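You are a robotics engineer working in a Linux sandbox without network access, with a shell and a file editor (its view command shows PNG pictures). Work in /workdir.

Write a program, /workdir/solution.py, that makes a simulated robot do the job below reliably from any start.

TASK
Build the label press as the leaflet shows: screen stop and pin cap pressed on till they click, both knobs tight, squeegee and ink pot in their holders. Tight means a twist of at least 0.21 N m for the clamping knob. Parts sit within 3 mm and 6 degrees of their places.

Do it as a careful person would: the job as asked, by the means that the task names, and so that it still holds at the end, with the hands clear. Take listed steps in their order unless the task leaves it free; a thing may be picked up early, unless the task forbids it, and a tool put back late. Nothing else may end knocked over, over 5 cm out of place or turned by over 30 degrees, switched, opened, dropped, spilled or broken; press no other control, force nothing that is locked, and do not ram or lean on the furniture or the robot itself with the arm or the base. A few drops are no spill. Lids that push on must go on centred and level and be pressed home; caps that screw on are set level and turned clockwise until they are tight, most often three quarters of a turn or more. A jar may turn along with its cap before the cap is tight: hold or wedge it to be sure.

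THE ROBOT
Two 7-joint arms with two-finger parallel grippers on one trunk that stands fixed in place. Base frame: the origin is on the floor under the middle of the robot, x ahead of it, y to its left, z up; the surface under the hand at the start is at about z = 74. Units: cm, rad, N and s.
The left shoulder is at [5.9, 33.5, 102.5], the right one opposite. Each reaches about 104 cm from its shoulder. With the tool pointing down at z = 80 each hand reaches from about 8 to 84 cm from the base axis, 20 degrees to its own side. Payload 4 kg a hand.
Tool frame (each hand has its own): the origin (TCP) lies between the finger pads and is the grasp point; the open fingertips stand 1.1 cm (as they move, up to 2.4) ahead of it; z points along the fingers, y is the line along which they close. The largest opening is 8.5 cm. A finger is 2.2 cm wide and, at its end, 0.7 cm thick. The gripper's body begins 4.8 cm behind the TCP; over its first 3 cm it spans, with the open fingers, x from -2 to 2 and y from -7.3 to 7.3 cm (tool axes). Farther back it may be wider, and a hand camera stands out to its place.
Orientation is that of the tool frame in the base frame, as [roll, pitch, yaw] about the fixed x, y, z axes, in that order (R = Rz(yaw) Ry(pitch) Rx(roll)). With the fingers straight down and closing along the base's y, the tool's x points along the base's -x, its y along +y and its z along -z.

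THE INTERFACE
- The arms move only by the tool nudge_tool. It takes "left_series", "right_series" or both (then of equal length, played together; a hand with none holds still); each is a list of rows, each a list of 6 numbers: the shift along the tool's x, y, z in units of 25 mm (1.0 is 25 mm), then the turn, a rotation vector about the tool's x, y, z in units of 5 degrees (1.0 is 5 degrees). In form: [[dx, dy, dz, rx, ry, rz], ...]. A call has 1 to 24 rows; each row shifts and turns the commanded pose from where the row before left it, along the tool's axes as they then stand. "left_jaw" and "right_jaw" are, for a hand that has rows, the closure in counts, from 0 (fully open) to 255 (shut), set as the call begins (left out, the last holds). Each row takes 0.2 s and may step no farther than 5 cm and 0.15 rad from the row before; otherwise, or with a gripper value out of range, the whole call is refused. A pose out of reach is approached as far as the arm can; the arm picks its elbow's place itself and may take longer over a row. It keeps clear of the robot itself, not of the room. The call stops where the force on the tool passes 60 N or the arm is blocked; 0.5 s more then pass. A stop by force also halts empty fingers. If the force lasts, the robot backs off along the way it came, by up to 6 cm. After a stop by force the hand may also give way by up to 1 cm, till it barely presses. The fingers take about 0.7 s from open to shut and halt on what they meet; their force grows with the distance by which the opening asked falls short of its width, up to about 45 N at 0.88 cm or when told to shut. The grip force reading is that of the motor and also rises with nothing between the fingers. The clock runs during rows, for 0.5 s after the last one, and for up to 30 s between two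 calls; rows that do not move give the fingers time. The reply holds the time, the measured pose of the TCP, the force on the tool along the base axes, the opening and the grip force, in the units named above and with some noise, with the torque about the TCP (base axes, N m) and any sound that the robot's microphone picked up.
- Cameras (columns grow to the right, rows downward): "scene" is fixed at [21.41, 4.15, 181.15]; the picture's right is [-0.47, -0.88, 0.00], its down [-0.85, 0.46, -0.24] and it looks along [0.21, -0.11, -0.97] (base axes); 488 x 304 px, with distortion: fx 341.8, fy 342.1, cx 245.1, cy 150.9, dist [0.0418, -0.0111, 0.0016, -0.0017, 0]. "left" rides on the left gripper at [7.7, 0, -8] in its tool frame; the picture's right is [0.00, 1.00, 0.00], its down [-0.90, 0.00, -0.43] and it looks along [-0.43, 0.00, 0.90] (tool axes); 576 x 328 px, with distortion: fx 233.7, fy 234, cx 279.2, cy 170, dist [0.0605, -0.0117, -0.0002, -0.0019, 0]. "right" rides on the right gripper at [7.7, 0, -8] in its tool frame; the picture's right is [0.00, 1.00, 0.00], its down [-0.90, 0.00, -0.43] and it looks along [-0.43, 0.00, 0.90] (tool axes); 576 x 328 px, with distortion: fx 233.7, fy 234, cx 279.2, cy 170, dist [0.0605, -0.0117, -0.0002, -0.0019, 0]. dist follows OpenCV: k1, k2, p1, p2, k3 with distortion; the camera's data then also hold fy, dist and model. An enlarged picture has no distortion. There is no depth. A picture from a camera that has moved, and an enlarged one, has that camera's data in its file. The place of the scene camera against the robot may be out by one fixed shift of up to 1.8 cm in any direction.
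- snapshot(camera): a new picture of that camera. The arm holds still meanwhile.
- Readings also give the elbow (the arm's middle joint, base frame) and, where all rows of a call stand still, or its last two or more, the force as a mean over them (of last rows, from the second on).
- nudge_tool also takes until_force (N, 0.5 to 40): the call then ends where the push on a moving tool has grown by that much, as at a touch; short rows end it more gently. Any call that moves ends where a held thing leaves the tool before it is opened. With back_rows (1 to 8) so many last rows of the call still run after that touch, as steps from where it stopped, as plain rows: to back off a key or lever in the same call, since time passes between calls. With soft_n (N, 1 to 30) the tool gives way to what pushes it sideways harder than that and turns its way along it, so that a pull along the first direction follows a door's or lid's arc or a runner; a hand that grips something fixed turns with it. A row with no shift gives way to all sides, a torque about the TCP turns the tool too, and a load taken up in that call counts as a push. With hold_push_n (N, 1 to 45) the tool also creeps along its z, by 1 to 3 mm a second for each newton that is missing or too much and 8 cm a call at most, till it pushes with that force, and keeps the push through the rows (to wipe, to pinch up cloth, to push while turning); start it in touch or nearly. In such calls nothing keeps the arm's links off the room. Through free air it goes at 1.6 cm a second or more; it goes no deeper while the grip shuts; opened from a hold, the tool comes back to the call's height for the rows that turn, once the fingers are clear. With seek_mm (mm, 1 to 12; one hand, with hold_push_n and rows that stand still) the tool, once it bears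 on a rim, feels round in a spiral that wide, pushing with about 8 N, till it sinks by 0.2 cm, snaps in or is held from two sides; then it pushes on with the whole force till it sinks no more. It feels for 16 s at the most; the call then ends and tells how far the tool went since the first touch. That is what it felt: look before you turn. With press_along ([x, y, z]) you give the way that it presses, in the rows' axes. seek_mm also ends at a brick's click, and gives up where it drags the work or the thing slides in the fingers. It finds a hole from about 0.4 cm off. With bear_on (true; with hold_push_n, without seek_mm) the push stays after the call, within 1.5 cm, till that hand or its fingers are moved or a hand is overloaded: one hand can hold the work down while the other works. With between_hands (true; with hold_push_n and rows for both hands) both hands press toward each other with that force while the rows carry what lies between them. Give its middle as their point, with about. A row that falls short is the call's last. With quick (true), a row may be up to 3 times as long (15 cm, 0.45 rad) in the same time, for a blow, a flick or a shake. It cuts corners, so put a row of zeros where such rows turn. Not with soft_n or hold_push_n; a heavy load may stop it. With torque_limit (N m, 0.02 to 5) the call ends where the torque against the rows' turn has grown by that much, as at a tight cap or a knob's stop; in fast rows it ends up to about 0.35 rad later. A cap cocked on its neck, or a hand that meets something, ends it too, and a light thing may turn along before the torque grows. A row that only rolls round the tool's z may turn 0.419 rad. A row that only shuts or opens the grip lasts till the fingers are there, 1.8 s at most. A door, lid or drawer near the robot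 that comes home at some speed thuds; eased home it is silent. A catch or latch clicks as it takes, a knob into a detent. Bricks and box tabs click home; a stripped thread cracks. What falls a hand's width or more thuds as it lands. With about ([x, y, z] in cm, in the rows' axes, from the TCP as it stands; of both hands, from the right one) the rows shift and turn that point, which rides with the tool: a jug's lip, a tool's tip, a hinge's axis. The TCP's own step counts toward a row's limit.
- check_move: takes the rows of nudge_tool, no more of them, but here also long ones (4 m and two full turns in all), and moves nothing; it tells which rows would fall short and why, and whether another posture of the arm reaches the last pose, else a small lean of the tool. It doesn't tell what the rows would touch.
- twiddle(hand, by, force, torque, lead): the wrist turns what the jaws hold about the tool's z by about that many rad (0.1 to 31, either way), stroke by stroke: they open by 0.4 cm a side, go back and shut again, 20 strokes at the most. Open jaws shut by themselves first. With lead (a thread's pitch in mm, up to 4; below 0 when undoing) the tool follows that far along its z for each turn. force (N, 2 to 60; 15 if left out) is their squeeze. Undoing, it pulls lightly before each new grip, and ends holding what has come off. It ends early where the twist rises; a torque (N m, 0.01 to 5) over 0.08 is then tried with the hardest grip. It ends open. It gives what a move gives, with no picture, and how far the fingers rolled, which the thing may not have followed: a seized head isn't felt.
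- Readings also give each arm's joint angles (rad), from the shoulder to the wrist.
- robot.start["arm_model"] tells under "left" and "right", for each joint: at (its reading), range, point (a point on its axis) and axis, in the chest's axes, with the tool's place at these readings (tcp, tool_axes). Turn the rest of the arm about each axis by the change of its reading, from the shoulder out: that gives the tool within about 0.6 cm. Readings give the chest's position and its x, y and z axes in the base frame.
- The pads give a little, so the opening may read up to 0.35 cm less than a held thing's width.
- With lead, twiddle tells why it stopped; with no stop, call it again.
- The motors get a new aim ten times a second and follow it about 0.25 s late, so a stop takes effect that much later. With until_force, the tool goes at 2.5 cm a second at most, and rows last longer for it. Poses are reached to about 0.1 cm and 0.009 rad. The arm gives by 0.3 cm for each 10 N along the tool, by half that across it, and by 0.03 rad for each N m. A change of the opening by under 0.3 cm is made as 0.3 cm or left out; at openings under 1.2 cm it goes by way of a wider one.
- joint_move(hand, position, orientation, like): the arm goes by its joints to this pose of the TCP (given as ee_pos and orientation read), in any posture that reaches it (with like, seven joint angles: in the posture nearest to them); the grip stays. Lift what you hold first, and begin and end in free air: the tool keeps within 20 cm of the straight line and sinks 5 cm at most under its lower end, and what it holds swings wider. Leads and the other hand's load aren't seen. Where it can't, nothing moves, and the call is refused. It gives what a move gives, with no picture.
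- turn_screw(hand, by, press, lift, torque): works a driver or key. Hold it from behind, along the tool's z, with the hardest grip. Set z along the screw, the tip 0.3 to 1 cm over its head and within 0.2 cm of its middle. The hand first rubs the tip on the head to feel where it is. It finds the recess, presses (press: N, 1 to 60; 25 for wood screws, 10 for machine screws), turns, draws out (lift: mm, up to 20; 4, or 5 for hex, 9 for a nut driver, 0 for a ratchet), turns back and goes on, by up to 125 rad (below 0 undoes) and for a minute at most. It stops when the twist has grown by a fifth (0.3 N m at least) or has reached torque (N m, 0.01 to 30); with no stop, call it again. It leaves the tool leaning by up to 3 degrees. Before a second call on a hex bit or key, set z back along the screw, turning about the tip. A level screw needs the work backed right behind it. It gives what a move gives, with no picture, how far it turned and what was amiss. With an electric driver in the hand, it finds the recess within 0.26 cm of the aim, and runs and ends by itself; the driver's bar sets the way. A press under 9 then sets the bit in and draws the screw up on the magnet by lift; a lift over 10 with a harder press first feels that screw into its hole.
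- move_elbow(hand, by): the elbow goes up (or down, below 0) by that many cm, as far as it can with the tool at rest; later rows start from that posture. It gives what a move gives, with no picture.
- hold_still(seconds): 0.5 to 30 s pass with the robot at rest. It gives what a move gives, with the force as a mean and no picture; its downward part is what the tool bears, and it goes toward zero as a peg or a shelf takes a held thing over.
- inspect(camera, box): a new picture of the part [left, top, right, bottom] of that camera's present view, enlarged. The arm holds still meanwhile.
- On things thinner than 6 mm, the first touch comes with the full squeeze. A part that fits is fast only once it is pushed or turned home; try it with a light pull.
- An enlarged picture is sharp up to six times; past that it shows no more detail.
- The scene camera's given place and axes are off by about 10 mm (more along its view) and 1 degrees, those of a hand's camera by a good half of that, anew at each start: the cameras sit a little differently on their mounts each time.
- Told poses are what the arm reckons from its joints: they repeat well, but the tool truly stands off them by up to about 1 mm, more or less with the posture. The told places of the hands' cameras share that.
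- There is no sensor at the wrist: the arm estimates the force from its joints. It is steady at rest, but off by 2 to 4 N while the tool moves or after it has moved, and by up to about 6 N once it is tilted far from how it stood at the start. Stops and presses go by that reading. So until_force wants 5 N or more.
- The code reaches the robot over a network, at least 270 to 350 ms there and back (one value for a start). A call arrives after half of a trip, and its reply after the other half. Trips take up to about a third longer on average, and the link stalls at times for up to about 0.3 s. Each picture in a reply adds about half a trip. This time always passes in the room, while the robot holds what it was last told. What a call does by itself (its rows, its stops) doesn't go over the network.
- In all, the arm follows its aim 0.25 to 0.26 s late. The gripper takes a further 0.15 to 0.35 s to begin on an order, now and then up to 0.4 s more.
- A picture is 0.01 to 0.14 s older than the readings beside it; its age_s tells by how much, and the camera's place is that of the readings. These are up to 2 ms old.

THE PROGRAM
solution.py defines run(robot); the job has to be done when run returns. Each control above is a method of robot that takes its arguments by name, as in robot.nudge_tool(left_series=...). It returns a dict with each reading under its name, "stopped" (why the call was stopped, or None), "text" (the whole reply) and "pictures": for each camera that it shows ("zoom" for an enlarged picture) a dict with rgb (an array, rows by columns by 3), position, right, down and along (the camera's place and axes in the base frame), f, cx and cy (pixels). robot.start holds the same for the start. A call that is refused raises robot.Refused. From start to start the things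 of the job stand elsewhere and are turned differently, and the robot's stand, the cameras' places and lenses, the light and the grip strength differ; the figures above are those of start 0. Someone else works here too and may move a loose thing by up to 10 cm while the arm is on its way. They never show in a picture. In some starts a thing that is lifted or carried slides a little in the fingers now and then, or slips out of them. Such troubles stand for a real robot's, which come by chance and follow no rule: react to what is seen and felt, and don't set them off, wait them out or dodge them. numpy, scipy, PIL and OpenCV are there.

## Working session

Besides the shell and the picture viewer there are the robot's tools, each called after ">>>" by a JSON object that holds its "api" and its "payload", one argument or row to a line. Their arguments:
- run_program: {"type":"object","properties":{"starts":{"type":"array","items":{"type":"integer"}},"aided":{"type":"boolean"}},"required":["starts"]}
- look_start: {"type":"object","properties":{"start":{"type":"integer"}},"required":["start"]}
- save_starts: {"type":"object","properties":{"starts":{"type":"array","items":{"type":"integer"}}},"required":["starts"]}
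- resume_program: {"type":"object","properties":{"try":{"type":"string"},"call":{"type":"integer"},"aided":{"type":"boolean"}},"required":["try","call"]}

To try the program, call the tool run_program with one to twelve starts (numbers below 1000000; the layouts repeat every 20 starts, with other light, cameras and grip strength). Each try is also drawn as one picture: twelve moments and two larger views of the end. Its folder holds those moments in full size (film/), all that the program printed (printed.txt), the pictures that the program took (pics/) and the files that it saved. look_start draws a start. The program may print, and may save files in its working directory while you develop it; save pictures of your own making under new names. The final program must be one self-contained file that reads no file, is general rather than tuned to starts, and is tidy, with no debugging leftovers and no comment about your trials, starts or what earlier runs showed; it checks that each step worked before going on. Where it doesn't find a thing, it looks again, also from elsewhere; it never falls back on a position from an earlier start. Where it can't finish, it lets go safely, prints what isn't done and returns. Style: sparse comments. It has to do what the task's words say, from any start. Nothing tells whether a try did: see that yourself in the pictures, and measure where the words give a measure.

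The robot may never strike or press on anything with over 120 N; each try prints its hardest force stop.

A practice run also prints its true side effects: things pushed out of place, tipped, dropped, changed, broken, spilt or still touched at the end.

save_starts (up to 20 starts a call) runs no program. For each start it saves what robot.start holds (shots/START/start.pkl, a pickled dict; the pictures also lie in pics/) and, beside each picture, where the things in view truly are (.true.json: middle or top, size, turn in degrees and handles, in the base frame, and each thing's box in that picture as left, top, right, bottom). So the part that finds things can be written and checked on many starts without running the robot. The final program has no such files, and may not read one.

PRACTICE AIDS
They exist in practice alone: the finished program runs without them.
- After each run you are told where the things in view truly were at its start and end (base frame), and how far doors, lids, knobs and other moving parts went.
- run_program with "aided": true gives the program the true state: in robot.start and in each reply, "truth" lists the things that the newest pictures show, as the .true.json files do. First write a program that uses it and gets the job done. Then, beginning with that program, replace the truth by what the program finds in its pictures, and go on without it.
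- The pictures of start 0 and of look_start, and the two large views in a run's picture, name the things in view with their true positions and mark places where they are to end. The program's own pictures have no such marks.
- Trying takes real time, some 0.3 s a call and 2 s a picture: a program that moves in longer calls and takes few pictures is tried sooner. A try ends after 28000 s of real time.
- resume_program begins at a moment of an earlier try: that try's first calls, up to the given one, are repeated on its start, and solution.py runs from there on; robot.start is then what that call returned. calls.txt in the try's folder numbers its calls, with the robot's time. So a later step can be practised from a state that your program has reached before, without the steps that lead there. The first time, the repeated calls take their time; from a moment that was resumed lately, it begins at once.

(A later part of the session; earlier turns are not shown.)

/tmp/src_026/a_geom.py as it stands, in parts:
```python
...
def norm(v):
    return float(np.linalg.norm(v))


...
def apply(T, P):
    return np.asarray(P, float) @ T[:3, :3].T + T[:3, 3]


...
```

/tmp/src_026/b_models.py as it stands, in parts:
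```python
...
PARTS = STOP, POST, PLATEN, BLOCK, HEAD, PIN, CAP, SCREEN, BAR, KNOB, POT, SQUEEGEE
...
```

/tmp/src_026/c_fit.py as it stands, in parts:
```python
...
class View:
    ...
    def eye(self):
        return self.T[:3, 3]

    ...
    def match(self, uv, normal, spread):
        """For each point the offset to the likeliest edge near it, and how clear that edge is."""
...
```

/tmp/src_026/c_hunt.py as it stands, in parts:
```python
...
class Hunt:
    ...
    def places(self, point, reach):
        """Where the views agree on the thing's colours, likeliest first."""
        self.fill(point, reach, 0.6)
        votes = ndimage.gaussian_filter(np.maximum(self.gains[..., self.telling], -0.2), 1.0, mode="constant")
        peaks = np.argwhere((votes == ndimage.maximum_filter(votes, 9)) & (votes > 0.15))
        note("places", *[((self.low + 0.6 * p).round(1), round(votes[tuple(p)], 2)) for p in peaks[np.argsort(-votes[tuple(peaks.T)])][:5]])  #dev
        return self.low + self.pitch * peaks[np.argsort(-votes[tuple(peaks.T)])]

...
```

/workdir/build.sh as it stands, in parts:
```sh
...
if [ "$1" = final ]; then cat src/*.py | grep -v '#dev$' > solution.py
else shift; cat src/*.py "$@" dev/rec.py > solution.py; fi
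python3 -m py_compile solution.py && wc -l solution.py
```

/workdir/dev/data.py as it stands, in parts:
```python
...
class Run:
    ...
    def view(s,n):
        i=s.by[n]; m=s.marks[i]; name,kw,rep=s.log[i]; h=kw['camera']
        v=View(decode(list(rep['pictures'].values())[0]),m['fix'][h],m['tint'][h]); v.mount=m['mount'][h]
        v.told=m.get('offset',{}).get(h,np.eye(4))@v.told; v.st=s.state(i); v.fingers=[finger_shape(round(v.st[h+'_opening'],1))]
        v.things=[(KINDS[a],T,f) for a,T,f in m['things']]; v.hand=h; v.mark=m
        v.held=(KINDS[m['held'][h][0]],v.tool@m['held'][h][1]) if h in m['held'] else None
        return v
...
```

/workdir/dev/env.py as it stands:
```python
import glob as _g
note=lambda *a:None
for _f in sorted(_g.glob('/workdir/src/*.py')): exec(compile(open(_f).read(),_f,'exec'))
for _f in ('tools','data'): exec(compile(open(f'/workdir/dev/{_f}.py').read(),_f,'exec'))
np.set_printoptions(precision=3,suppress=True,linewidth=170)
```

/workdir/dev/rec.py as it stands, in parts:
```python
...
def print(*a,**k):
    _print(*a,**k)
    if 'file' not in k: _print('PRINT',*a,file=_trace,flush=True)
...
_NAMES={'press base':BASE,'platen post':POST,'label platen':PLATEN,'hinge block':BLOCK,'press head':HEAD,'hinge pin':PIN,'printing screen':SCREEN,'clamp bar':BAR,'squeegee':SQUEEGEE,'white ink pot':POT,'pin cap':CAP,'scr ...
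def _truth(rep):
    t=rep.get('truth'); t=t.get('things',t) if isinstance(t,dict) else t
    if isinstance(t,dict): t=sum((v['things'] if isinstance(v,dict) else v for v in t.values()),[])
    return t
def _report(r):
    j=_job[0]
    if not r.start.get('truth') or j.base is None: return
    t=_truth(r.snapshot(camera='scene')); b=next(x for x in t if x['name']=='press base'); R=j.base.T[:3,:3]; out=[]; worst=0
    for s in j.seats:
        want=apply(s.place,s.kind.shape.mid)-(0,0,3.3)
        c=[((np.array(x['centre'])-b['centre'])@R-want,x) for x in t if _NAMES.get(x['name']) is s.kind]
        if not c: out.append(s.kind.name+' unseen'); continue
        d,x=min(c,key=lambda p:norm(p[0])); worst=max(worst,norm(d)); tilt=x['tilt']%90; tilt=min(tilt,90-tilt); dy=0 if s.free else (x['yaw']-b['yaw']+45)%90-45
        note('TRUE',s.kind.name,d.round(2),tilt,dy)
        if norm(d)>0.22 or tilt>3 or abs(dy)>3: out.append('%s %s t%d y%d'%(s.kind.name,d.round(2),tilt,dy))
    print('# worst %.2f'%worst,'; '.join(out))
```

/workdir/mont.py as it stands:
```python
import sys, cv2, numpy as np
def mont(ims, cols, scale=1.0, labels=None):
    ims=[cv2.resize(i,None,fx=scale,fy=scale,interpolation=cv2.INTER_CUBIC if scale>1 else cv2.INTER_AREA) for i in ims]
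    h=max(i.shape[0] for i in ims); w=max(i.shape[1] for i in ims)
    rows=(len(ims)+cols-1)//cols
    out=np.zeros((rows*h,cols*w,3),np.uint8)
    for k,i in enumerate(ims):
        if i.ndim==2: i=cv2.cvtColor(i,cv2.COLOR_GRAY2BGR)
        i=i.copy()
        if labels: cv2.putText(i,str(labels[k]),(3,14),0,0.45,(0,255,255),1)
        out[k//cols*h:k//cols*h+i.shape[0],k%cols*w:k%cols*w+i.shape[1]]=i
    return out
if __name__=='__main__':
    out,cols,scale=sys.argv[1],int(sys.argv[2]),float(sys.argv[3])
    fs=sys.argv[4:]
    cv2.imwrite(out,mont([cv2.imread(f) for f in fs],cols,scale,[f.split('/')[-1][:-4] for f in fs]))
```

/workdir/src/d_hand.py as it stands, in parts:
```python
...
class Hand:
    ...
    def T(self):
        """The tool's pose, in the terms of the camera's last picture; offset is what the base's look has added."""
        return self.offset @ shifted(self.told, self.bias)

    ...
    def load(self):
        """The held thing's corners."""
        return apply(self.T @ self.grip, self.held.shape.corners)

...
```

```bash
cd /workdir && cat src/c_hunt.py; cat /tmp/v.py /tmp/th.py
```

```text
# ---------------------------------------------------------------- finding things

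# Against the table's colour: the ends of a line in (red - blue, green - purple), its width, the range of brightness.
PAINTS = {
    "table": ((-0.03, 0), (0.03, 0), 0.045, -1.0, 0.4),
    "wood": ((0.14, 0), (0.27, 0.01), 0.04, -0.8, 0.3),
    "white": ((-0.24, -0.035), (-0.4, -0.06), 0.045, -0.1, 1.2),
    "metal": ((-0.17, -0.025), (-0.43, -0.07), 0.045, -0.9, 1.5),
    "steel": ((-0.2, -0.03), (0.1, 0.01), 0.045, -1.8, -0.4),
    "black": ((-0.1, -0.02), (-0.42, -0.07), 0.06, -3.0, -0.5),
    "brass": ((0.2, 0.03), (0.7, 0.2), 0.1, -1.5, 0.6),
    "orange": ((0.55, -0.06), (1.6, 0.2), 0.1, -2.0, 0.5),
    "red": ((0.4, -0.3), (1.0, -0.56), 0.11, -2.0, 0.5),
    "pink": ((-0.25, -0.17), (0.0, -0.6), 0.07, -1.0, 0.9),
    "blue": ((-0.85, -0.15), (-1.6, -0.08), 0.11, -2.0, 0.4),
    "green": ((-0.46, 0.42), (-0.58, 0.68), 0.1, -1.5, 0.4),
    "teal": ((-0.51, 0.04), (-0.7, 0.24), 0.055, -2.5, 0.3),
}
VIVID = "orange", "red", "pink", "blue", "green"
BURNT = 247


def tones(rgb, tint=None):
    """Brightness and colour. With a tint, burnt-out channels are taken to be as that tint would have them."""
    rgb = cv2.GaussianBlur(rgb.astype(np.float32), (0, 0), 0.6)
    r, g, b = np.log(rgb + 6).transpose(2, 0, 1)
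    if tint is not None:
        r = np.maximum(r, (b + tint[0]) * (rgb[..., 0] > BURNT))
        g = np.maximum(g, (b + tint[0] / 2 + tint[1]) * (rgb[..., 1] > BURNT))
    return (r + g + b) / 3, np.dstack([r - b, g - (r + b) / 2])


def suiting(paint, light, colour):
    a, b, width, dark, bright = PAINTS[paint]
    way = np.subtract(b, a)
    off = colour - a - np.clip((colour - a) @ way / (way @ way), 0, 1)[..., None] * way
    return np.float32(np.exp(-0.5 * ((off * off).sum(2) / width ** 2 + (light - np.clip(light, dark, bright)) ** 2 / 0.15 ** 2)))


def table_tint(views):
    """The table's colour in this camera: the warmest one that fills much of the pictures."""
    tint = np.vstack([tones(cv2.blur(v.rgb, (3, 3)))[1][v.valid] for v in views])
    counts, rb, g = np.histogram2d(*tint.T, [np.arange(-0.2, 1.1, 0.02), np.arange(-0.2, 0.35, 0.02)])
    counts = cv2.GaussianBlur(counts, (0, 0), 1.2)
    i, j = np.nonzero((counts == cv2.dilate(counts, np.ones((5, 5)))) & (counts > 0.15 * counts.max()))
    return np.array([rb[i[-1]], g[j[-1]]]) + 0.01


class Canvas:
    """A coarse picture, and how well each pixel suits each paint. Pixels of known things count for nothing."""

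    def __init__(self, view, point, density, known=(), top=None):
        self.full, self.view, tint = view, view.coarse(point, density), view.tint
        light, colour = tones(self.view.rgb, tint)
        plain = (np.linalg.norm(colour - tint, axis=2) < 0.09) & (self.view.rgb[..., 2] < BURNT)
        if plain.mean() > 0.06:
            tint, level = np.median(colour[plain], 0), np.median(light[plain])
        else:
            level = np.median(light) + 0.4
        burnt = self.view.rgb > BURNT
        glare = burnt[..., 0] & (self.view.rgb[..., 2] > 226) & (self.view.rgb[..., 1] > 235) | burnt[..., 1] & (light > level + 0.35)
        table = suiting("table", light - level, colour - tint) * ~glare
        light, colour = tones(self.view.rgb)
        self.suits = {paint: suiting(paint, light - level, colour - tint) * ~glare * (1 - table * burnt[..., 0]) for paint in PAINTS}
        self.suits["table"], self.suits["white"][glare], self.suits["metal"][glare] = table, 1, 1
        self.suits["steel"] = np.maximum.reduce([0.7 * self.suits["steel"], self.suits["metal"], 0.47 * table])
        self.ground = np.maximum(self.suits["table"], self.suits["teal"])
        self.free = self.view.valid.copy()
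        if top is not None:
            self.free &= beyond(top, self.view.on_level(np.dstack(np.mgrid[:self.view.h, :self.view.w][::-1]), TABLE)) < -0.5
        for shape, T in [*view.screens, *known]:
            self.cover(shape, T)

    def draw(self, shape, T, corner=(0, 0), size=None):
        """A mask for each paint of the shape. Steel mirrors the table, save on top."""
        labels = np.zeros(size or self.free.shape, np.uint8)
        paints = [None, *shape.paints, None]
        for _, P, paint in sorted(shape.solids, key=lambda solid: -norm(apply(T, solid[1].mean(0)) - self.view.eye)):
            P = apply(T, P)
            for P, paint in [(P, paint)] + [(P[P[:, 2] > P[:, 2].max() - 0.25], "metal")] * (paint == "steel"):
                uv = np.clip(self.view.pixels(P) - corner, -4000, 4000)
                cv2.fillConvexPoly(labels, cv2.convexHull(np.int32(uv * 8)), paints.index(paint, 1), shift=3)
        return {paint: labels == k for k, paint in enumerate(paints) if k}

    def outline(self, shape, T):
        return np.any(list(self.draw(shape, T).values()), 0)

    def shows(self, shape, T, others):
        """The pixels at which no other body stands before this one."""
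        v, u = np.nonzero(self.outline(shape, T))
        rays = self.view.on_level(np.c_[u, v], self.view.eye[2] - 100) - self.view.eye
        eye, rays = apply(inv(T), self.view.eye), rays @ T[:3, :3]
        depth = np.ones(len(u))
        for planes, _, _ in shape.solids:
            b = rays @ planes[:, :3].T
            t = -(planes[:, :3] @ eye + planes[:, 3]) / np.where(np.abs(b) < 1e-9, 1e-9, b)
            enter, leave = np.where(b < 0, t, 0).max(1), np.where(b < 0, 1, t).min(1)
            depth = np.where(enter < leave, np.minimum(depth, enter), depth)
        mask = np.zeros(self.free.shape, bool)
        mask[v, u] = (depth < 1) & self.view.open_to(apply(T, eye + rays * depth[:, None] - 0.15 * unit(rays)), others)
        return mask

    def cover(self, shape, T, margin=1):
        if apply(inv(self.view.T) @ T, shape.corners)[:, 2].max() > 1:
            self.free &= cv2.dilate(np.uint8(self.outline(shape, T)), np.ones((2 * margin + 1,) * 2)) == 0

    def expect(self, bodies, size):
        """Counts as ground what looks like the known body at its place, and what spreads far wider than size."""
        known, window = self.suits["table"], (round(3.5 * size) | 1,) * 2
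        for shape, T in bodies:
            for paint, mask in self.draw(shape, T).items():
                mask = cv2.dilate(np.uint8(mask), np.ones((5, 5))) > 0
                self.free &= ~mask | bool(paint)
                known = np.maximum(known, mask * self.suits.get(paint, 0))
        self.ground = known
        for paint, suits in self.suits.items():
            self.suits[paint] = suits * (1 - known) * np.clip(2 - 3 * cv2.blur(suits * (1 - known), window), 0, 1)

    def gain(self, paint):
        ground = self.suits["table"] if paint == "teal" else self.ground
        return np.float32((self.suits[paint] - (1 - self.suits[paint]) * (0.3 + 0.7 * ground)) * self.free)

    def scale(self, point):
        return self.view.f / apply(inv(self.view.T), point)[2]

    def judge(self, shape, T, others=None):
        """How well the colours agree where the shape shows, that area in square cm, and its share of the whole."""
        masks = self.draw(shape, T)
        free = self.free if others is None else self.free & self.shows(shape, T, others)
        shown = sum((m & free).sum() for m in masks.values()) + 1e-6
        whole = sum(m.sum() for m in masks.values()) / max(self.view.inside(self.view.pixels(apply(T, shape.P))).mean(), 0.01)
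        gain = sum(self.gain(paint)[m & free].sum() for paint, m in masks.items() if paint)
        return gain / shown, shown / self.scale(apply(T, shape.mid)) ** 2, shown / (whole + 1e-6)

    def guesses(self, kind, rest, level, uv, reach):
        """The poses of this rest, with their middles within reach pixels of uv, that suit the colours best."""
        shape, view = kind.shape, self.view
        height = level + apply(rest, shape.mid)[2]
        spot = view.on_level(uv, height)
        half = int(shape.radius * self.scale(spot) * 1.3) + 2
        corner = np.int32(uv) - half
        pad = half + reach
        gains = {paint: np.pad(self.gain(paint), pad)[corner[1] + half:, corner[0] + half:][:2 * pad + 1, :2 * pad + 1]
                 for paint in kind.shape.paints}
        period, found = kind.period(rest), []
        for yaw in np.linspace(0, period, math.ceil(period / np.clip(1.0 / shape.radius, 0.07, 0.3)), endpoint=False):
            T = frame([*spot[:2], level], rot(Z * yaw)) @ rest
            masks = self.draw(shape, T, corner, (2 * half + 1,) * 2)
            score = sum(cv2.matchTemplate(gains[paint], np.float32(masks[paint]), cv2.TM_CCORR) for paint in kind.shape.paints)
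            v, u = np.unravel_index(score.argmax(), score.shape)
            there = view.on_level(np.add(uv, (u - reach, v - reach)), height)
            found.append((score[v, u] / self.scale(spot) ** 2, shifted(T, there - spot)))
        scores = [score for score, _ in found]
        peaks = [f for k, f in enumerate(found) if scores[k] >= max(scores[k - 1], scores[(k + 1) % len(found)])]
        return sorted(peaks, key=lambda f: -f[0])[:4]

    def identify(self, kinds, blob, level, upset=(), others=()):
        """The thing that explains most of this blob, or None. kinds tells how likely each is."""
        v, u = np.nonzero(blob & self.free)
        if len(u) < 12:
            return None
        uv, reach = ((u.min() + u.max()) // 2, (v.min() + v.max()) // 2), int(max(np.ptp(u), np.ptp(v)) // 2 + 6)
        scale = self.scale(self.view.on_level(uv, level))
        near = (cv2.dilate(np.uint8(blob), np.ones((11, 11))) > 0) & self.free
        area = {paint: suits[near].sum() / scale ** 2 for paint, suits in self.suits.items()}
        guesses = [(score, T, kind, rest)
                   for kind in kinds if all(area[p] > 0.3 for p in set(kind.shape.paints) - {"brass", "black", "wood", "pink", "white"})
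                   for rest in (kind.all_rests if kind in upset else kind.rests)
                   for score, T in self.guesses(kind, rest, level, uv, reach)]
        guesses.sort(key=lambda g: -g[0])
        best, merit = None, 0.0
        for score, T, kind, rest in guesses[:16]:
            if score < max(0.5 * guesses[0][0], 0.6):
                break
            step, prior = np.clip(0.35 / kind.shape.radius, 0.025, 0.12), FLAT if np.allclose(rest, kind.rests[0]) else LYING
            for start in (T, snap(kind.shape, T, self.full, 0.6, turns=(-step, 0, step), density=8, others=others, level=True)):
                fit = refine(kind.shape, start, [self.full], prior, others=others)
                colour, shown, share = self.judge(kind.shape, fit.T)
                worth = shown * colour + 3 * math.sqrt(min(shown, 20)) * (fit.support - 0.3)
                worth *= kinds[kind] * (0.87 if prior is LYING else 1)
                note("cand", kind.name, apply(fit.T, kind.shape.mid), worth, colour, fit.support, share) if __name__ != "<run_path>" else None  #dev
                if colour > max(0.15, 0.6 - fit.support) and fit.support > 0.15 and share > max(0.45, 1 - 1.2 * fit.support) and worth > merit:
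                    best, merit = Thing(kind, fit.T), worth
                    best.quality, best.doubtful = colour + fit.support, kind in upset
        return best

    def blobs(self, level, least=1.2):
        """Patches that nothing known accounts for."""
        strange = cv2.morphologyEx(np.uint8((self.ground < 0.15) & self.free), cv2.MORPH_OPEN, np.ones((3, 3)))
        count, labels, stats, middles = cv2.connectedComponentsWithStats(cv2.morphologyEx(strange, cv2.MORPH_CLOSE, np.ones((3, 3))))
        return [labels == k for k in np.argsort(-stats[:, cv2.CC_STAT_AREA])
                if k and stats[k, cv2.CC_STAT_AREA] > least * self.scale(self.view.on_level(middles[k], level)) ** 2]

    def footprint(self, blob, level):
        """Points round the blob at this level."""
        return self.view.on_level(cv2.convexHull(cv2.findNonZero(np.uint8(blob)))[:, 0], level)


class Hunt:
    """Pictures of one place from several sides, searched for a thing that may lie in any way."""

    def __init__(self, kind, views, point, bodies, level):
        self.kind, self.shape, self.views, self.bodies, self.level = kind, kind.shape, views, bodies, level
        self.paints = self.shape.paints
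        self.areas = np.array([ConvexHull(P).area for _, P, _ in self.shape.solids])
        self.telling = self.paints.index(next((paint for paint in VIVID if paint in self.paints), self.shape.solids[self.areas.argmax()][2]))
        self.canvases = [Canvas(view, point, np.clip(20 / self.shape.radius, 4, 8)) for view in views]
        for canvas in self.canvases:
            canvas.expect(bodies, 2 * self.shape.radius * canvas.scale(point))

    def fill(self, point, reach, pitch):
        """Cuts the space round the point into cells: which of them each view shows, and how they suit the paints."""
        self.pitch, self.low = pitch, np.array([*(point[:2] - reach), self.level - pitch])
        counts = np.ceil(np.array([2 * reach, 2 * reach, min(13, point[2] + reach - self.level)]) / pitch).astype(int)
        P = self.low + pitch * np.moveaxis(np.indices(counts), 0, -1)
        self.seen = [c.view.open_to(P.reshape(-1, 3), self.bodies).reshape(counts) for c in self.canvases]
        seen = np.array(self.seen)[..., None]
        gains = [np.dstack([c.gain(paint) for paint in self.paints])[c.view.cells(c.view.pixels(P))] for c in self.canvases]
        self.gains = np.where(seen.any(0), (np.array(gains) * seen).mean(0), -0.3)
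        self.gains[:, :, 0] = -1

    def cells(self, P):
        return tuple(np.moveaxis(np.clip((P - self.low) / self.pitch + 0.5, 0, np.array(self.gains.shape[:3]) - 1).astype(int), -1, 0))

    def places(self, point, reach):
        """Where the views agree on the thing's colours, likeliest first."""
        self.fill(point, reach, 0.6)
        votes = ndimage.gaussian_filter(np.maximum(self.gains[..., self.telling], -0.2), 1.0, mode="constant")
        peaks = np.argwhere((votes == ndimage.maximum_filter(votes, 9)) & (votes > 0.15))
        note("places", *[((self.low + 0.6 * p).round(1), round(votes[tuple(p)], 2)) for p in peaks[np.argsort(-votes[tuple(peaks.T)])][:5]])  #dev
        return self.low + self.pitch * peaks[np.argsort(-votes[tuple(peaks.T)])]

    def rate(self, R, mids, inner, paints, k):
        """How the colours and edges agree with these turns of the shape about these middles."""
        shape = self.shape
        colour = self.gains[(*self.cells(mids[:, None] + (inner - shape.mid) @ R.transpose(0, 2, 1)), paints)].mean(1)
        P = mids[:, None] + (shape.P[k] - shape.mid) @ R.transpose(0, 2, 1)
        ahead, cells = P + 0.01 * shape.tangent[k] @ R.transpose(0, 2, 1), self.cells(P)
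        got, total = 0, 3
        for canvas, seen in zip(self.canvases, self.seen):
            view = canvas.view
            d = unit((view.eye - P) @ R)
            a, b = (d * shape.n1[k]).sum(2), (d * shape.n2[k]).sum(2)
            weight = shape.weight[k] * np.where(shape.sharp[k], np.maximum(a, b) > 0.08, (a > 0) != (b > 0))
            uv = view.pixels(P)
            along = view.pixels(ahead) - uv
            way = np.round(np.arctan2(along[..., 1], along[..., 0]) * 8 / math.pi + 4).astype(int) % 8
            got = got + (weight * np.where(seen[cells], view.edges[(way, *view.cells(uv))], 0.2)).sum(1)
            total = total + weight.sum(1)
        return colour + 1.5 * got / total

    def thing(self, point):
        """The thing near this point, from many random poses that are each improved step by step; or None."""
        shape, chance = self.shape, np.random.default_rng(1)
        self.fill(point, 2 * shape.radius + 1, max(0.16, shape.radius / 14))
        solids = [shape.solids[i] for i in chance.choice(len(self.areas), 70, p=self.areas / self.areas.sum())]
        inner = np.array([chance.dirichlet(np.ones(2)) @ P[chance.choice(len(P), 2, False)] for _, P, _ in solids])
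        paints = np.array([self.paints.index(paint) for _, _, paint in solids])
        k = chance.permutation(len(shape.P))[:260]
        rests = np.array(self.kind.all_rests)[:, :3, :3]
        R = np.r_[Rotation.random(1500, chance).as_matrix(),
                  Rotation.from_rotvec(chance.uniform(0, 2 * math.pi, (1500, 1)) * Z).as_matrix() @ rests[np.arange(1500) % len(rests)]]
        odds = np.maximum(self.gains[..., self.telling], 0) ** 3 + 1e-9
        cells = np.unravel_index(chance.choice(odds.size, len(R), p=odds.ravel() / odds.sum()), odds.shape)
        anchors = chance.choice(inner[paints == self.telling], len(R)) - shape.mid
        mids = self.low + self.pitch * np.transpose(cells) - (R @ anchors[..., None])[..., 0]
        scores = self.rate(R, mids, inner, paints, k)
        for keep, size in zip((80, 70, 60, 50, 40, 30, 24, 20, 16, 14), np.geomspace(0.3, 0.04, 10)):
            best = np.argsort(-scores)[:keep]
            steps = chance.normal(0, size, (keep, 2000 // keep, 6)) * (np.arange(2000 // keep) > 0)[:, None]
            R = (Rotation.from_rotvec(steps[..., 3:].reshape(-1, 3)).as_matrix().reshape(keep, -1, 3, 3) @ R[best, None]).reshape(-1, 3, 3)
            mids = (mids[best, None] + steps[..., :3] * (0.6 + 0.3 * shape.radius)).reshape(-1, 3)
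            scores = self.rate(R, mids, inner, paints, k).reshape(keep, -1)
            best = np.arange(keep) * scores.shape[1] + scores.argmax(1)
            R, mids, scores = R[best], mids[best], scores.max(1)
        fits = [refine(shape, frame(mid - turn @ shape.mid, turn), self.views, ADRIFT, (0.2, 0.2, 0.15, 0.12, 0.1, 0.08, 0.08, 0.06, 0.06), self.bodies)
                for turn, mid in zip(R, mids)]
        looks = np.array([[canvas.judge(shape, fit.T, self.bodies) for canvas in self.canvases] for fit in fits])
        colours = (looks[..., 0] * looks[..., 2]).sum(1) / np.maximum(looks[..., 2].sum(1), 1.5)
        fit, colour = max(zip(fits, colours), key=lambda pair: 2 * pair[0].support + pair[1])
        note("hunt", self.kind.name, apply(fit.T, shape.mid).round(2), fit.T[2, :3].round(2), round(fit.support, 2), round(colour, 2))  #dev
        return Thing(self.kind, fit.T) if fit.support > 0.25 and fit.support + 0.4 * colour > 0.5 else None


def find_base(view, kind=BASE):
    below = view.on_level((view.w / 2, view.h / 2), TABLE)
    canvas = Canvas(view, below, 3)
    teal = cv2.morphologyEx(np.uint8((canvas.suits["teal"] > 0.3) & canvas.free), cv2.MORPH_OPEN, np.ones((5, 5)))
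    count, _, stats, middles = cv2.connectedComponentsWithStats(teal)
    if count < 2:
        return None
    uv = np.int32(middles[1 + stats[1:, cv2.CC_STAT_AREA].argmax()])
    fits = []
    for score, T in canvas.guesses(kind, shifted(np.eye(4), -kind.shape.mid * (1, 1, 0)), TABLE, uv, 24):
        if score > 150:
            T = snap(kind.shape, T, view, 2, np.arange(-1.5, 2, 0.75), np.radians([-3, -1.5, 0, 1.5, 3]))
            fits.append(refine(kind.shape, T, [view], np.array([1, 1, 1, 0.02, 0.02, 0.05]), np.geomspace(0.4, 0.1, 9)))
    return max(fits, key=lambda fit: fit.support, default=None)


GRID = np.dstack(np.mgrid[0:131, -110:91, 74:75][..., 0]).astype(float)


def survey_map(views):
    """For each cell of GRID: 1 where bare table was seen, -1 where only other things, else 0."""
    cells = np.zeros(GRID.shape[:2], np.float32)
    for view in views:
        canvas = Canvas(view, view.on_level((view.w / 2, view.h / 2), TABLE), 9)
        bare = cv2.morphologyEx(np.uint8(canvas.suits["table"] > 0.4), cv2.MORPH_OPEN, np.ones((5, 5)))
        _, labels, stats, _ = cv2.connectedComponentsWithStats(bare)
        bare = (bare > 0) & (stats[labels, cv2.CC_STAT_AREA] > 0.15 * stats[1:, cv2.CC_STAT_AREA].max(initial=0))
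        uv = canvas.view.pixels(GRID)
        at = canvas.view.cells(uv)
        seen = canvas.view.inside(uv) & canvas.free[at]
        cells[seen & (cells == 0)] = -1
        cells[seen & bare[at]] = 1
    return cells


def find_leaflet(cells, views):
    """The leaflet stands where a long strip without table has table before it and at both ends."""
    best, T = 0.45, None
    for yaw in np.radians(np.arange(-140, -39, 2)):
        x, y = np.moveaxis(np.dstack(np.mgrid[-27:28, -27:28]) @ rot(Z * yaw)[:2, :2], 2, 0)
        board = (abs(x) < 20) & (y > 0.3) & (y < 7)
        front, ends = (abs(x) < 21) & (y < -0.3) & (y > -4), (abs(x) > 22) & (abs(x) < 25.5) & (y > -1) & (y < 5)
        mask = front / front.sum() + ends / ends.sum() - 2 * board / board.sum()
        score = cv2.filter2D(cells, -1, np.float32(mask / 4), borderType=cv2.BORDER_CONSTANT)
        if score.max() > best:
            best, T = score.max(), frame(GRID[np.unravel_index(score.argmax(), score.shape)], rot(Z * yaw))
    return None if T is None else refine(LEAFLET.shape, T, views, np.array([1, 1, 0.02, 0.002, 0.002, 0.03]), (1, 0.8, 0.6, 0.4, 0.3)).T


def mouth_seen(T, view):
    """Whether the end of the cap that faces the camera is the one with the hole; None if neither end shows."""
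    eye = apply(inv(T), view.eye)
    x = 0.04 if eye[0] < 1.1 else 2.16
    spots = [apply(T, np.c_[np.full(12, x), circle(r, 12)]) for r in (0.2, 0.7)]
    if abs(unit(eye - (x, 0, 0))[0]) < 0.22 or view.open_to(np.vstack(spots)).mean() < 0.8:
        return None
    red = cv2.GaussianBlur(view.rgb[..., 0].astype(np.float32), (0, 0), 1) + 6
    middle, face = (np.median(red[view.cells(view.pixels(P))]) for P in spots)
    note("mouth", x, round(middle / face, 2), round(unit(eye - (x, 0, 0))[0], 2))  #dev
    return middle < 0.8 * face


def mouth_first(T, view):
    """The cap's pose, turned end for end if the picture says so."""
    seen = mouth_seen(T, view)
    if seen is None or seen == (apply(inv(T), view.eye)[0] < 1.1):
        return T
    return T @ END_FOR_END
exec(open('dev/env.py').read())
R=Run(sys.argv[1]); ns=[int(a) for a in sys.argv[4:]]
if not ns or ns[0]<0: ns=sorted(R.by)[ns[0]:]
save('a.png',[overlay(R.view(n),float(sys.argv[3]),1.2) for n in ns],int(sys.argv[2]),1,[str(n) for n in ns])
exec(open('dev/env.py').read())
import os
import re,time
from multiprocessing import Pool
KN={k.name:k for k in PARTS}
def cases():
    out=[]
    for d in sorted(glob.glob('runs/02[1-9]_start*')+glob.glob('runs/03*_start*')):
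        if not os.path.exists(d+'/marks.pkl'): continue
        pics=[];cnt={}
        for l in open(d+'/trace.txt'):
            p=l.split()
            if len(p)>2 and p[0]=='#' and p[2] in('snap','insp'): pics.append((int(p[1]),p[2]))
            m=re.match(r'hunt ([a-z ]+) \[([^\]]*)\] \[([^\]]*)\] (\S+) (\S+)',l)
            if m:
                cnt[m[1]]=cnt.get(m[1],0)+1
                if cnt[m[1]]<=4: out.append((os.path.basename(d),m[1],[n for n,_ in pics[-4:]],np.array(m[2].split(),float),m[3],m[4],m[5]))
    return out
def one(c):
    d,name,ns,mid,up,s,col=c
    global note
    rows=[]; note=lambda *a: rows.append(a)
    R=Run(d); vs=[R.view(n) for n in ns if n in R.by]
    if len(vs)<2: return None
    v=vs[-1]; bodies=[(k.shape,T) for k,T,f in v.things if norm(apply(T,k.shape.mid)-mid)<25+k.shape.radius]
    t=time.time(); th=Hunt(KN[name],vs,mid,bodies,v.mark['level']).thing(mid)
    r=rows[-1]
    return '%s %s was %s [%s] %s %s | now %s %s %s %s %s'%(d[9:],name,mid.round(1),up,s,col,r[2].round(1),r[3],r[4],round(float(r[5]),2),th is not None)
if __name__=='__main__':
    import os
    for r in Pool(2).imap(one,[c for c in cases() if len(sys.argv)<2 or c[1] in sys.argv[1]]):
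        if r: print(re.sub(' +',' ',r),flush=True)
```

```bash
cd /workdir && n=$(grep -n "PRINT the screen stop slipped" runs/027_start213/trace.txt | head -1 | cut -d: -f1); sed -n "$((n)),\$p" runs/027_start213/trace.txt | grep -v " check \|joint\|move_\|nudge" | cut -c1-100 | head -75
```

```text
PRINT the screen stop slipped out of the fingers
CHECKPOINT 191
hint [42.7 -2.8 85.9]
 # 195 snap right 
 # 200 snap right 
 # 205 snap right 
 # 210 snap right 
places (([ 27.1, -14.8, 75.2]), 0.44) (([27.1, 18.8, 75.2]), 0.41) (([27.1, 8. , 75.2]), 0.39) (([27
 # 215 insp right [161, 107, 365, 223]
 # 221 insp right [160, 105, 368, 223]
 # 229 insp left [190, 116, 373, 220]
 # 233 insp left [198, 119, 366, 215]
hunt screen stop [ 26.85 -12.75 74.56] [1. 0.07 0.05] 0.22 0.31
 # 237 insp left [184, 111, 378, 221]
 # 241 insp left [188, 114, 376, 221]
 # 248 insp right [170, 115, 360, 223]
 # 252 insp right [175, 115, 355, 217]
hunt screen stop [26.94 17.55 74.29] [ 0.98 0.06 -0.16] 0.21 0.34
 # 259 insp left [187, 118, 378, 226]
 # 269 insp left [181, 110, 380, 223]
 # 273 insp left [182, 111, 382, 225]
 # 280 insp right [169, 111, 364, 222]
hunt screen stop [25.82 7.41 76.2 ] [ 0.18 0.3 -0.94] 0.18 0.38
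 # 287 snap left 
 # 292 snap left 
 # 300 snap right 
 # 305 snap right 
 # 310 snap right 
 # 315 snap right 
 # 323 snap left 
 # 327 snap left 
 # 328 insp left [266, 273, 362, 328]
 # 332 snap left 
 # 337 snap left 
 # 341 snap left 
 # 348 snap right 
 # 356 snap right 
 # 357 insp right [42, 151, 138, 206]
 # 361 snap right 
 # 362 insp right [226, 125, 423, 237]
found screen stop [ 42.98 -84.15 74.91] -38 [1. 0. 0.] 1.25
 truth [50.0, 3.9, 77.0] 96.0 90 err [ -7.02 -88.05 -2.09]
found screen stop [ 48.76 -84.15 74.91] -13 [1. 0. 0.] 0.95
 truth [50.0, 3.9, 77.0] 96.0 90 err [ -1.24 -88.05 -2.09]
 # 366 insp right [162, 112, 364, 227]
 # 371 insp right [165, 110, 364, 224]
 # 376 insp right [160, 106, 372, 227]
 # 381 insp right [167, 110, 361, 220]
hunt screen stop [ 42.91 -84.7 74.83] [ 0.89 0.2 -0.42] 0.2 0.03
plan screen stop False [ 0 52] [72 72] [ inf 1.73]
 # 388 insp right [163, 133, 366, 249]
relook screen stop [ 0.96 -0.39 0. 0. 0. -0.02] 0.54 0.82
PRINT the fingers missed the screen stop
CHECKPOINT 393
 # 397 insp right [165, 110, 368, 226]
 # 402 insp right [162, 108, 365, 224]
 # 407 insp right [161, 107, 371, 227]
 # 412 insp right [163, 110, 364, 225]
hunt screen stop [ 53.48 -84.44 76.87] [ 0.27 0.76 -0.6 ] 0.18 0.1
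plan screen stop False [ 0 52] [72 72] [ inf 2.16]
 # 418 insp right [154, 66, 370, 189]
relook screen stop [ 0.86 -0.26 -0. -0. -0. -0. ] 0.44 0.78
PRINT the fingers missed the screen stop
CHECKPOINT 423
hint [ 49.6 -84.4 74.9]
 # 428 snap right 
hint [ 57.4 -84.1 75. ]
 # 432 snap right 
 # 433 insp right [16, 33, 520, 320]
hint [ 66.3 -13.9 75. ]
 # 437 snap right 
 # 438 insp right [178, 85, 274, 139]
hint [74.2 -6.9 75. ]
 # 442 snap right 
 # 443 insp right [232, 135, 347, 201]
```

```bash
cd /workdir && OMP_NUM_THREADS=1 python3 /tmp/v.py 027_start213 3 1.05 195 200 205 210 361 362
```

```text
(no output)
```

View /workdir/view/a.png

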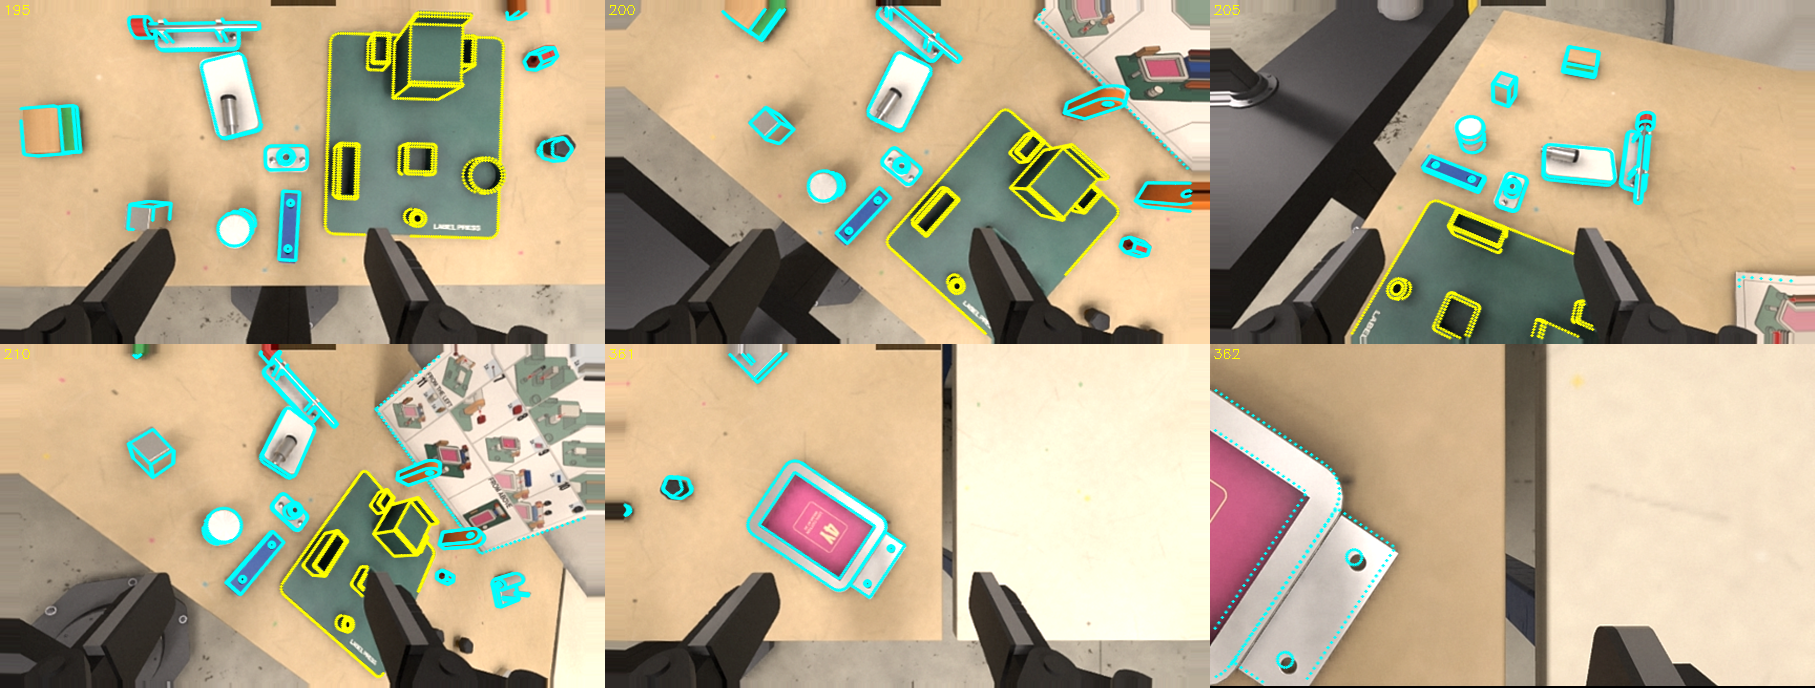

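```bash
cd /workdir && cat dev/data.py | head -70; grep -c "^places" runs/02*/trace.txt | grep -v ":0"
```

```text
import pickle,glob,sys,time
sys.path.insert(0,'/workdir')
from mont import mont
def decode(p):
    return {**p,'rgb':cv2.imdecode(p['rgb'],1)}
def load_log(d):
    log=pickle.load(open(d+'/log.pkl','rb'))
    for name,kw,rep in log:
        if isinstance(rep,dict): rep['pictures']={c:decode(p) for c,p in rep.get('pictures',{}).items()}
    return log
def shots_of(log):
    """list of dict(hand,pic,kind,rep,kw)"""
    out=[]; st={}
    for n,(name,kw,rep) in enumerate(log):
        if not isinstance(rep,dict): continue
        st={**st,**rep}
        for c,p in rep['pictures'].items():
            out.append(dict(hand=kw.get('camera',c),pic=p,kind=name,rep=st,kw=kw,n=n))
    return out
SURVEYS=sorted(glob.glob('/workdir/runs/00[67]_start*'),key=lambda s:int(s.split('start')[1]))
def save(name,ims,cols,scale=1,labels=None):
    cv2.imwrite('/workdir/view/'+name,mont(ims,cols,scale,labels))
KINDS={k.name:k for k in (*PARTS,BASE,LEAFLET,STAND,CRADLE)}
class Run:
    def __init__(s,name):
        s.d=glob.glob('/workdir/runs/'+name)[0]; s.log=pickle.load(open(s.d+'/log.pkl','rb')); s.marks=pickle.load(open(s.d+'/marks.pkl','rb'))
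        s.by={m['n']:i for i,m in s.marks.items()}; s.trace=open(s.d+'/trace.txt').read().split('\n')
    def state(s,i):
        for name,kw,rep in s.log[i::-1]:
            if isinstance(rep,dict) and 'left_opening' in rep: return rep
    def view(s,n):
        i=s.by[n]; m=s.marks[i]; name,kw,rep=s.log[i]; h=kw['camera']
        v=View(decode(list(rep['pictures'].values())[0]),m['fix'][h],m['tint'][h]); v.mount=m['mount'][h]
        v.told=m.get('offset',{}).get(h,np.eye(4))@v.told; v.st=s.state(i); v.fingers=[finger_shape(round(v.st[h+'_opening'],1))]
        v.things=[(KINDS[a],T,f) for a,T,f in m['things']]; v.hand=h; v.mark=m
        v.held=(KINDS[m['held'][h][0]],v.tool@m['held'][h][1]) if h in m['held'] else None
        return v
    def before(s,word):
        """call numbers of the last picture before each trace line that starts with word"""
        out=[]; last=None
        for l in s.trace:
            p=l.split()
            if len(p)>2 and p[0]=='#' and p[2] in('insp','snap'): last=int(p[1])
            if l.startswith(word): out.append(last)
        return out
def overlay(v,scale=1.5,gain=1.0,extra=()):
    items=[(k.shape,T) for k,T,f in v.things]+([(v.held[0].shape,v.held[1])] if v.held else [])+list(extra)
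    im=cv2.resize(np.clip(v.rgb[:,:,::-1]*gain,0,255).astype(np.uint8),None,fx=scale,fy=scale,interpolation=cv2.INTER_CUBIC)
    for n,(shape,T) in enumerate(items):
        k=v.visible(shape,T,items[:n]+items[n+1:],most=5000)
        for q in v.pixels(apply(T,shape.P[k])): cv2.circle(im,(int(((q[0]+.5)*scale-.5)*16),int(((q[1]+.5)*scale-.5)*16)),16,(0,255,255) if shape is BASE.shape else (255,255,0),-1,cv2.LINE_AA,4)
    return im
runs/021_start113/trace.txt:5
runs/024_start132/trace.txt:15
runs/025_start140/trace.txt:1
runs/025_start141/trace.txt:2
runs/025_start142/trace.txt:19
runs/025_start143/trace.txt:10
runs/025_start145/trace.txt:9
runs/025_start146/trace.txt:12
runs/025_start148/trace.txt:7
runs/025_start149/trace.txt:2
runs/025_start150/trace.txt:7
runs/026_start205/trace.txt:9
runs/026_start208/trace.txt:1
runs/026_start209/trace.txt:1
runs/027_start213/trace.txt:4
```

```bash
cd /workdir && cat > dev/mk_places.py <<'EOF'
exec(open('dev/env.py').read())
import os,re
src=open('dev/rec.py').read(); exec(src[src.index('_NAMES='):src.index('def _report')])
KN={k.name:k for k in PARTS}
out=pickle.load(open('/tmp/places.pkl','rb')) if os.path.exists('/tmp/places.pkl') else []
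have={c['run'] for c in out}
for d in sorted(glob.glob('runs/02[1-9]_start*')+glob.glob('runs/03*_start*')):
    if not os.path.exists(d+'/marks.pkl') or os.path.basename(d) in have: continue
    lines=open(d+'/trace.txt').read().split('\n')
    if not any(l.startswith('places') for l in lines): continue
    R=Run(os.path.basename(d)); pics=[]; kind=None
    for i,l in enumerate(lines):
        p=l.split()
        if len(p)>2 and p[0]=='#' and p[2] in('snap','insp'): pics.append(int(p[1]))
        m=re.match(r'PRINT (?:the|no grasp suits the) (%s)'%'|'.join(sorted(KN,key=len,reverse=True)),l)
        if m: kind=m[1]
        if l.startswith('places'):
            nx=next((re.match(r'hunt ([a-z ]+) \[',x) for x in lines[i+1:i+60] if x.startswith(('hunt','places'))),None)
            k=KN.get(nx[1] if nx else kind)
            if k is None: continue
            vs=[R.view(n) for n in pics[-3:]]
            C=[(v.eye,v.T[:3,2]) for v in vs]; A=sum(np.eye(3)-np.outer(a,a) for e,a in C); spot=np.linalg.solve(A,sum((np.eye(3)-np.outer(a,a))@e for e,a in C))
            spot[2]=76
            known=[apply(T,kk.shape.mid) for kk,T,f in vs[-1].things if kk is k]
            cand=[]
            for n in pics[-3:]:
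                t=_truth(R.log[R.by[n]][2]) or []
                cand+=[np.array(x['centre']) for x in t if _NAMES.get(x['name']) is k and all(norm(x['centre']-q)>1.5 for q in known)]
            true=min(cand,key=lambda c:norm(c-spot)) if cand else None
            if true is not None and np.abs(true-spot)[:2].max()>22: true=None
            out.append(dict(run=os.path.basename(d),ns=pics[-3:],kind=k.name,spot=spot,true=true))
            print(d,k.name,spot.round(1),true)
    del R
pickle.dump(out,open('/tmp/places.pkl','wb'))
EOF
OMP_NUM_THREADS=1 python3 dev/mk_places.py | grep -v None; python3 -c "
import pickle;print(len(pickle.load(open('/tmp/places.pkl','rb'))))"
```

```text
runs/021_start113 platen [53.9 14.8 76. ] [52.9  4.3 75. ]
runs/024_start132 hinge pin [51.6 13.3 76. ] [51.4 13.4 76.4]
runs/024_start132 hinge pin [54.3 15.  76. ] [51.4 13.4 76.4]
runs/024_start132 hinge pin [30.5 17.8 76. ] [51.4 13.4 76.4]
runs/024_start132 hinge pin [54.3 15.  76. ] [51.4 13.4 76.4]
runs/024_start132 hinge pin [30.4 18.  76. ] [51.4 13.4 76.4]
runs/025_start140 screen stop [ 60.5 -13.   76. ] [ 51.9 -16.   75.7]
runs/025_start141 platen post [ 47.  -19.5  76. ] [ 46.9 -19.5  81.2]
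runs/025_start141 clamp bar [ 37.2 -14.6  76. ] [ 36.9 -14.5  82. ]
runs/025_start142 platen [ 62.4 -15.4  76. ] [ 66.4 -15.5  76.9]
runs/025_start142 platen [ 48.7 -23.1  76. ] [ 66.4 -15.5  76.9]
runs/025_start142 platen [ 54.1 -20.2  76. ] [ 66.4 -15.5  76.9]
runs/025_start142 platen [ 48.7 -23.2  76. ] [ 66.4 -15.5  76.9]
runs/025_start142 platen [ 54.2 -20.1  76. ] [ 66.4 -15.5  76.9]
runs/025_start142 platen [ 48.7 -23.1  76. ] [ 66.4 -15.5  76.9]
runs/025_start142 platen [ 54.2 -20.1  76. ] [ 66.4 -15.5  76.9]
runs/025_start143 hinge block [ 46.9 -20.2  76. ] [ 46.9 -19.7  82.9]
runs/025_start143 ink pot [44.2 -6.9 76. ] [36.7 -5.   2. ]
runs/025_start143 ink pot [ 55.5 -18.1  76. ] [36.7 -5.   2. ]
runs/025_start143 ink pot [54.  15.2 76. ] [36.7 -5.   2. ]
runs/025_start143 ink pot [ 54.2 -20.4  76. ] [36.7 -5.   2. ]
runs/025_start143 ink pot [ 30.3 -20.4  76. ] [36.7 -5.   2. ]
runs/025_start143 ink pot [20.2  0.2 76. ] [36.7 -5.   2. ]
runs/025_start145 hinge pin [ 36.7 -33.8  76. ] [ 35.1 -32.5  75.5]
runs/025_start145 hinge pin [ 34.  -29.2  76. ] [ 35.1 -32.5  75.5]
runs/025_start145 hinge pin [ 33.9 -29.2  76. ] [ 35.1 -32.5  75.5]
runs/025_start146 screen stop [28.5 -3.8 76. ] [12.3  1.8 74.9]
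runs/025_start146 screen stop [30.  17.8 76. ] [12.2  1.8 74.9]
runs/025_start146 screen stop [ 29.9 -20.   76. ] [12.1  1.8 74.9]
runs/025_start146 screen stop [20.  -0.1 76. ] [12.1  1.8 74.9]
runs/025_start146 screen stop [ 23.4 -11.   76. ] [12.1  1.8 74.9]
runs/025_start146 screen stop [ 23.7 -10.7  76. ] [12.   1.8 74.9]
runs/025_start146 screen stop [ 23.5 -10.7  76. ] [12.   1.8 74.9]
runs/025_start148 hinge block [ 45.5 -11.3  76. ] [ 45.9 -12.   78.4]
runs/025_start148 clamp bar [ 46.2 -25.4  76. ] [ 44.3 -26.   81.5]
runs/025_start148 clamp bar [ 44.2 -25.3  76. ] [ 44.3 -26.   81.5]
runs/025_start148 clamp bar [ 44.2 -25.4  76. ] [ 44.3 -26.   81.5]
runs/025_start148 clamp bar [ 44.1 -25.3  76. ] [ 44.3 -26.   81.5]
runs/025_start148 clamp bar [ 44.2 -25.3  76. ] [ 44.3 -26.   81.5]
runs/025_start148 clamp bar [ 44.1 -25.3  76. ] [ 44.3 -26.   81.5]
runs/025_start149 press head [ 34.7 -18.2  76. ] [ 34.3 -15.   77.9]
runs/025_start149 press head [ 34.6 -16.1  76. ] [ 34.3 -15.   77.9]
runs/025_start150 hinge pin [ 39.5 -21.2  76. ] [ 43.5 -22.3  75.1]
runs/025_start150 hinge pin [ 39.1 -28.   76. ] [ 43.5 -22.3  75.1]
runs/025_start150 hinge pin [ 39.1 -28.   76. ] [ 43.5 -22.3  75.1]
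runs/026_start205 screen stop [25.1  5.1 76. ] [25.3  5.2 77. ]
runs/026_start205 screen stop [30.  17.9 76. ] [25.3  5.2 77. ]
runs/026_start205 screen stop [20.1 -0.2 76. ] [25.3  5.2 77. ]
runs/026_start208 platen [ 31.9 -12.2  76. ] [32.1 -7.7 76. ]
runs/026_start209 platen post [ 34.6 -16.7  76. ] [ 29.8 -16.4  76.2]
runs/027_start213 screen stop [43.5 -3.5 76. ] [50.   3.9 77. ]
101
```

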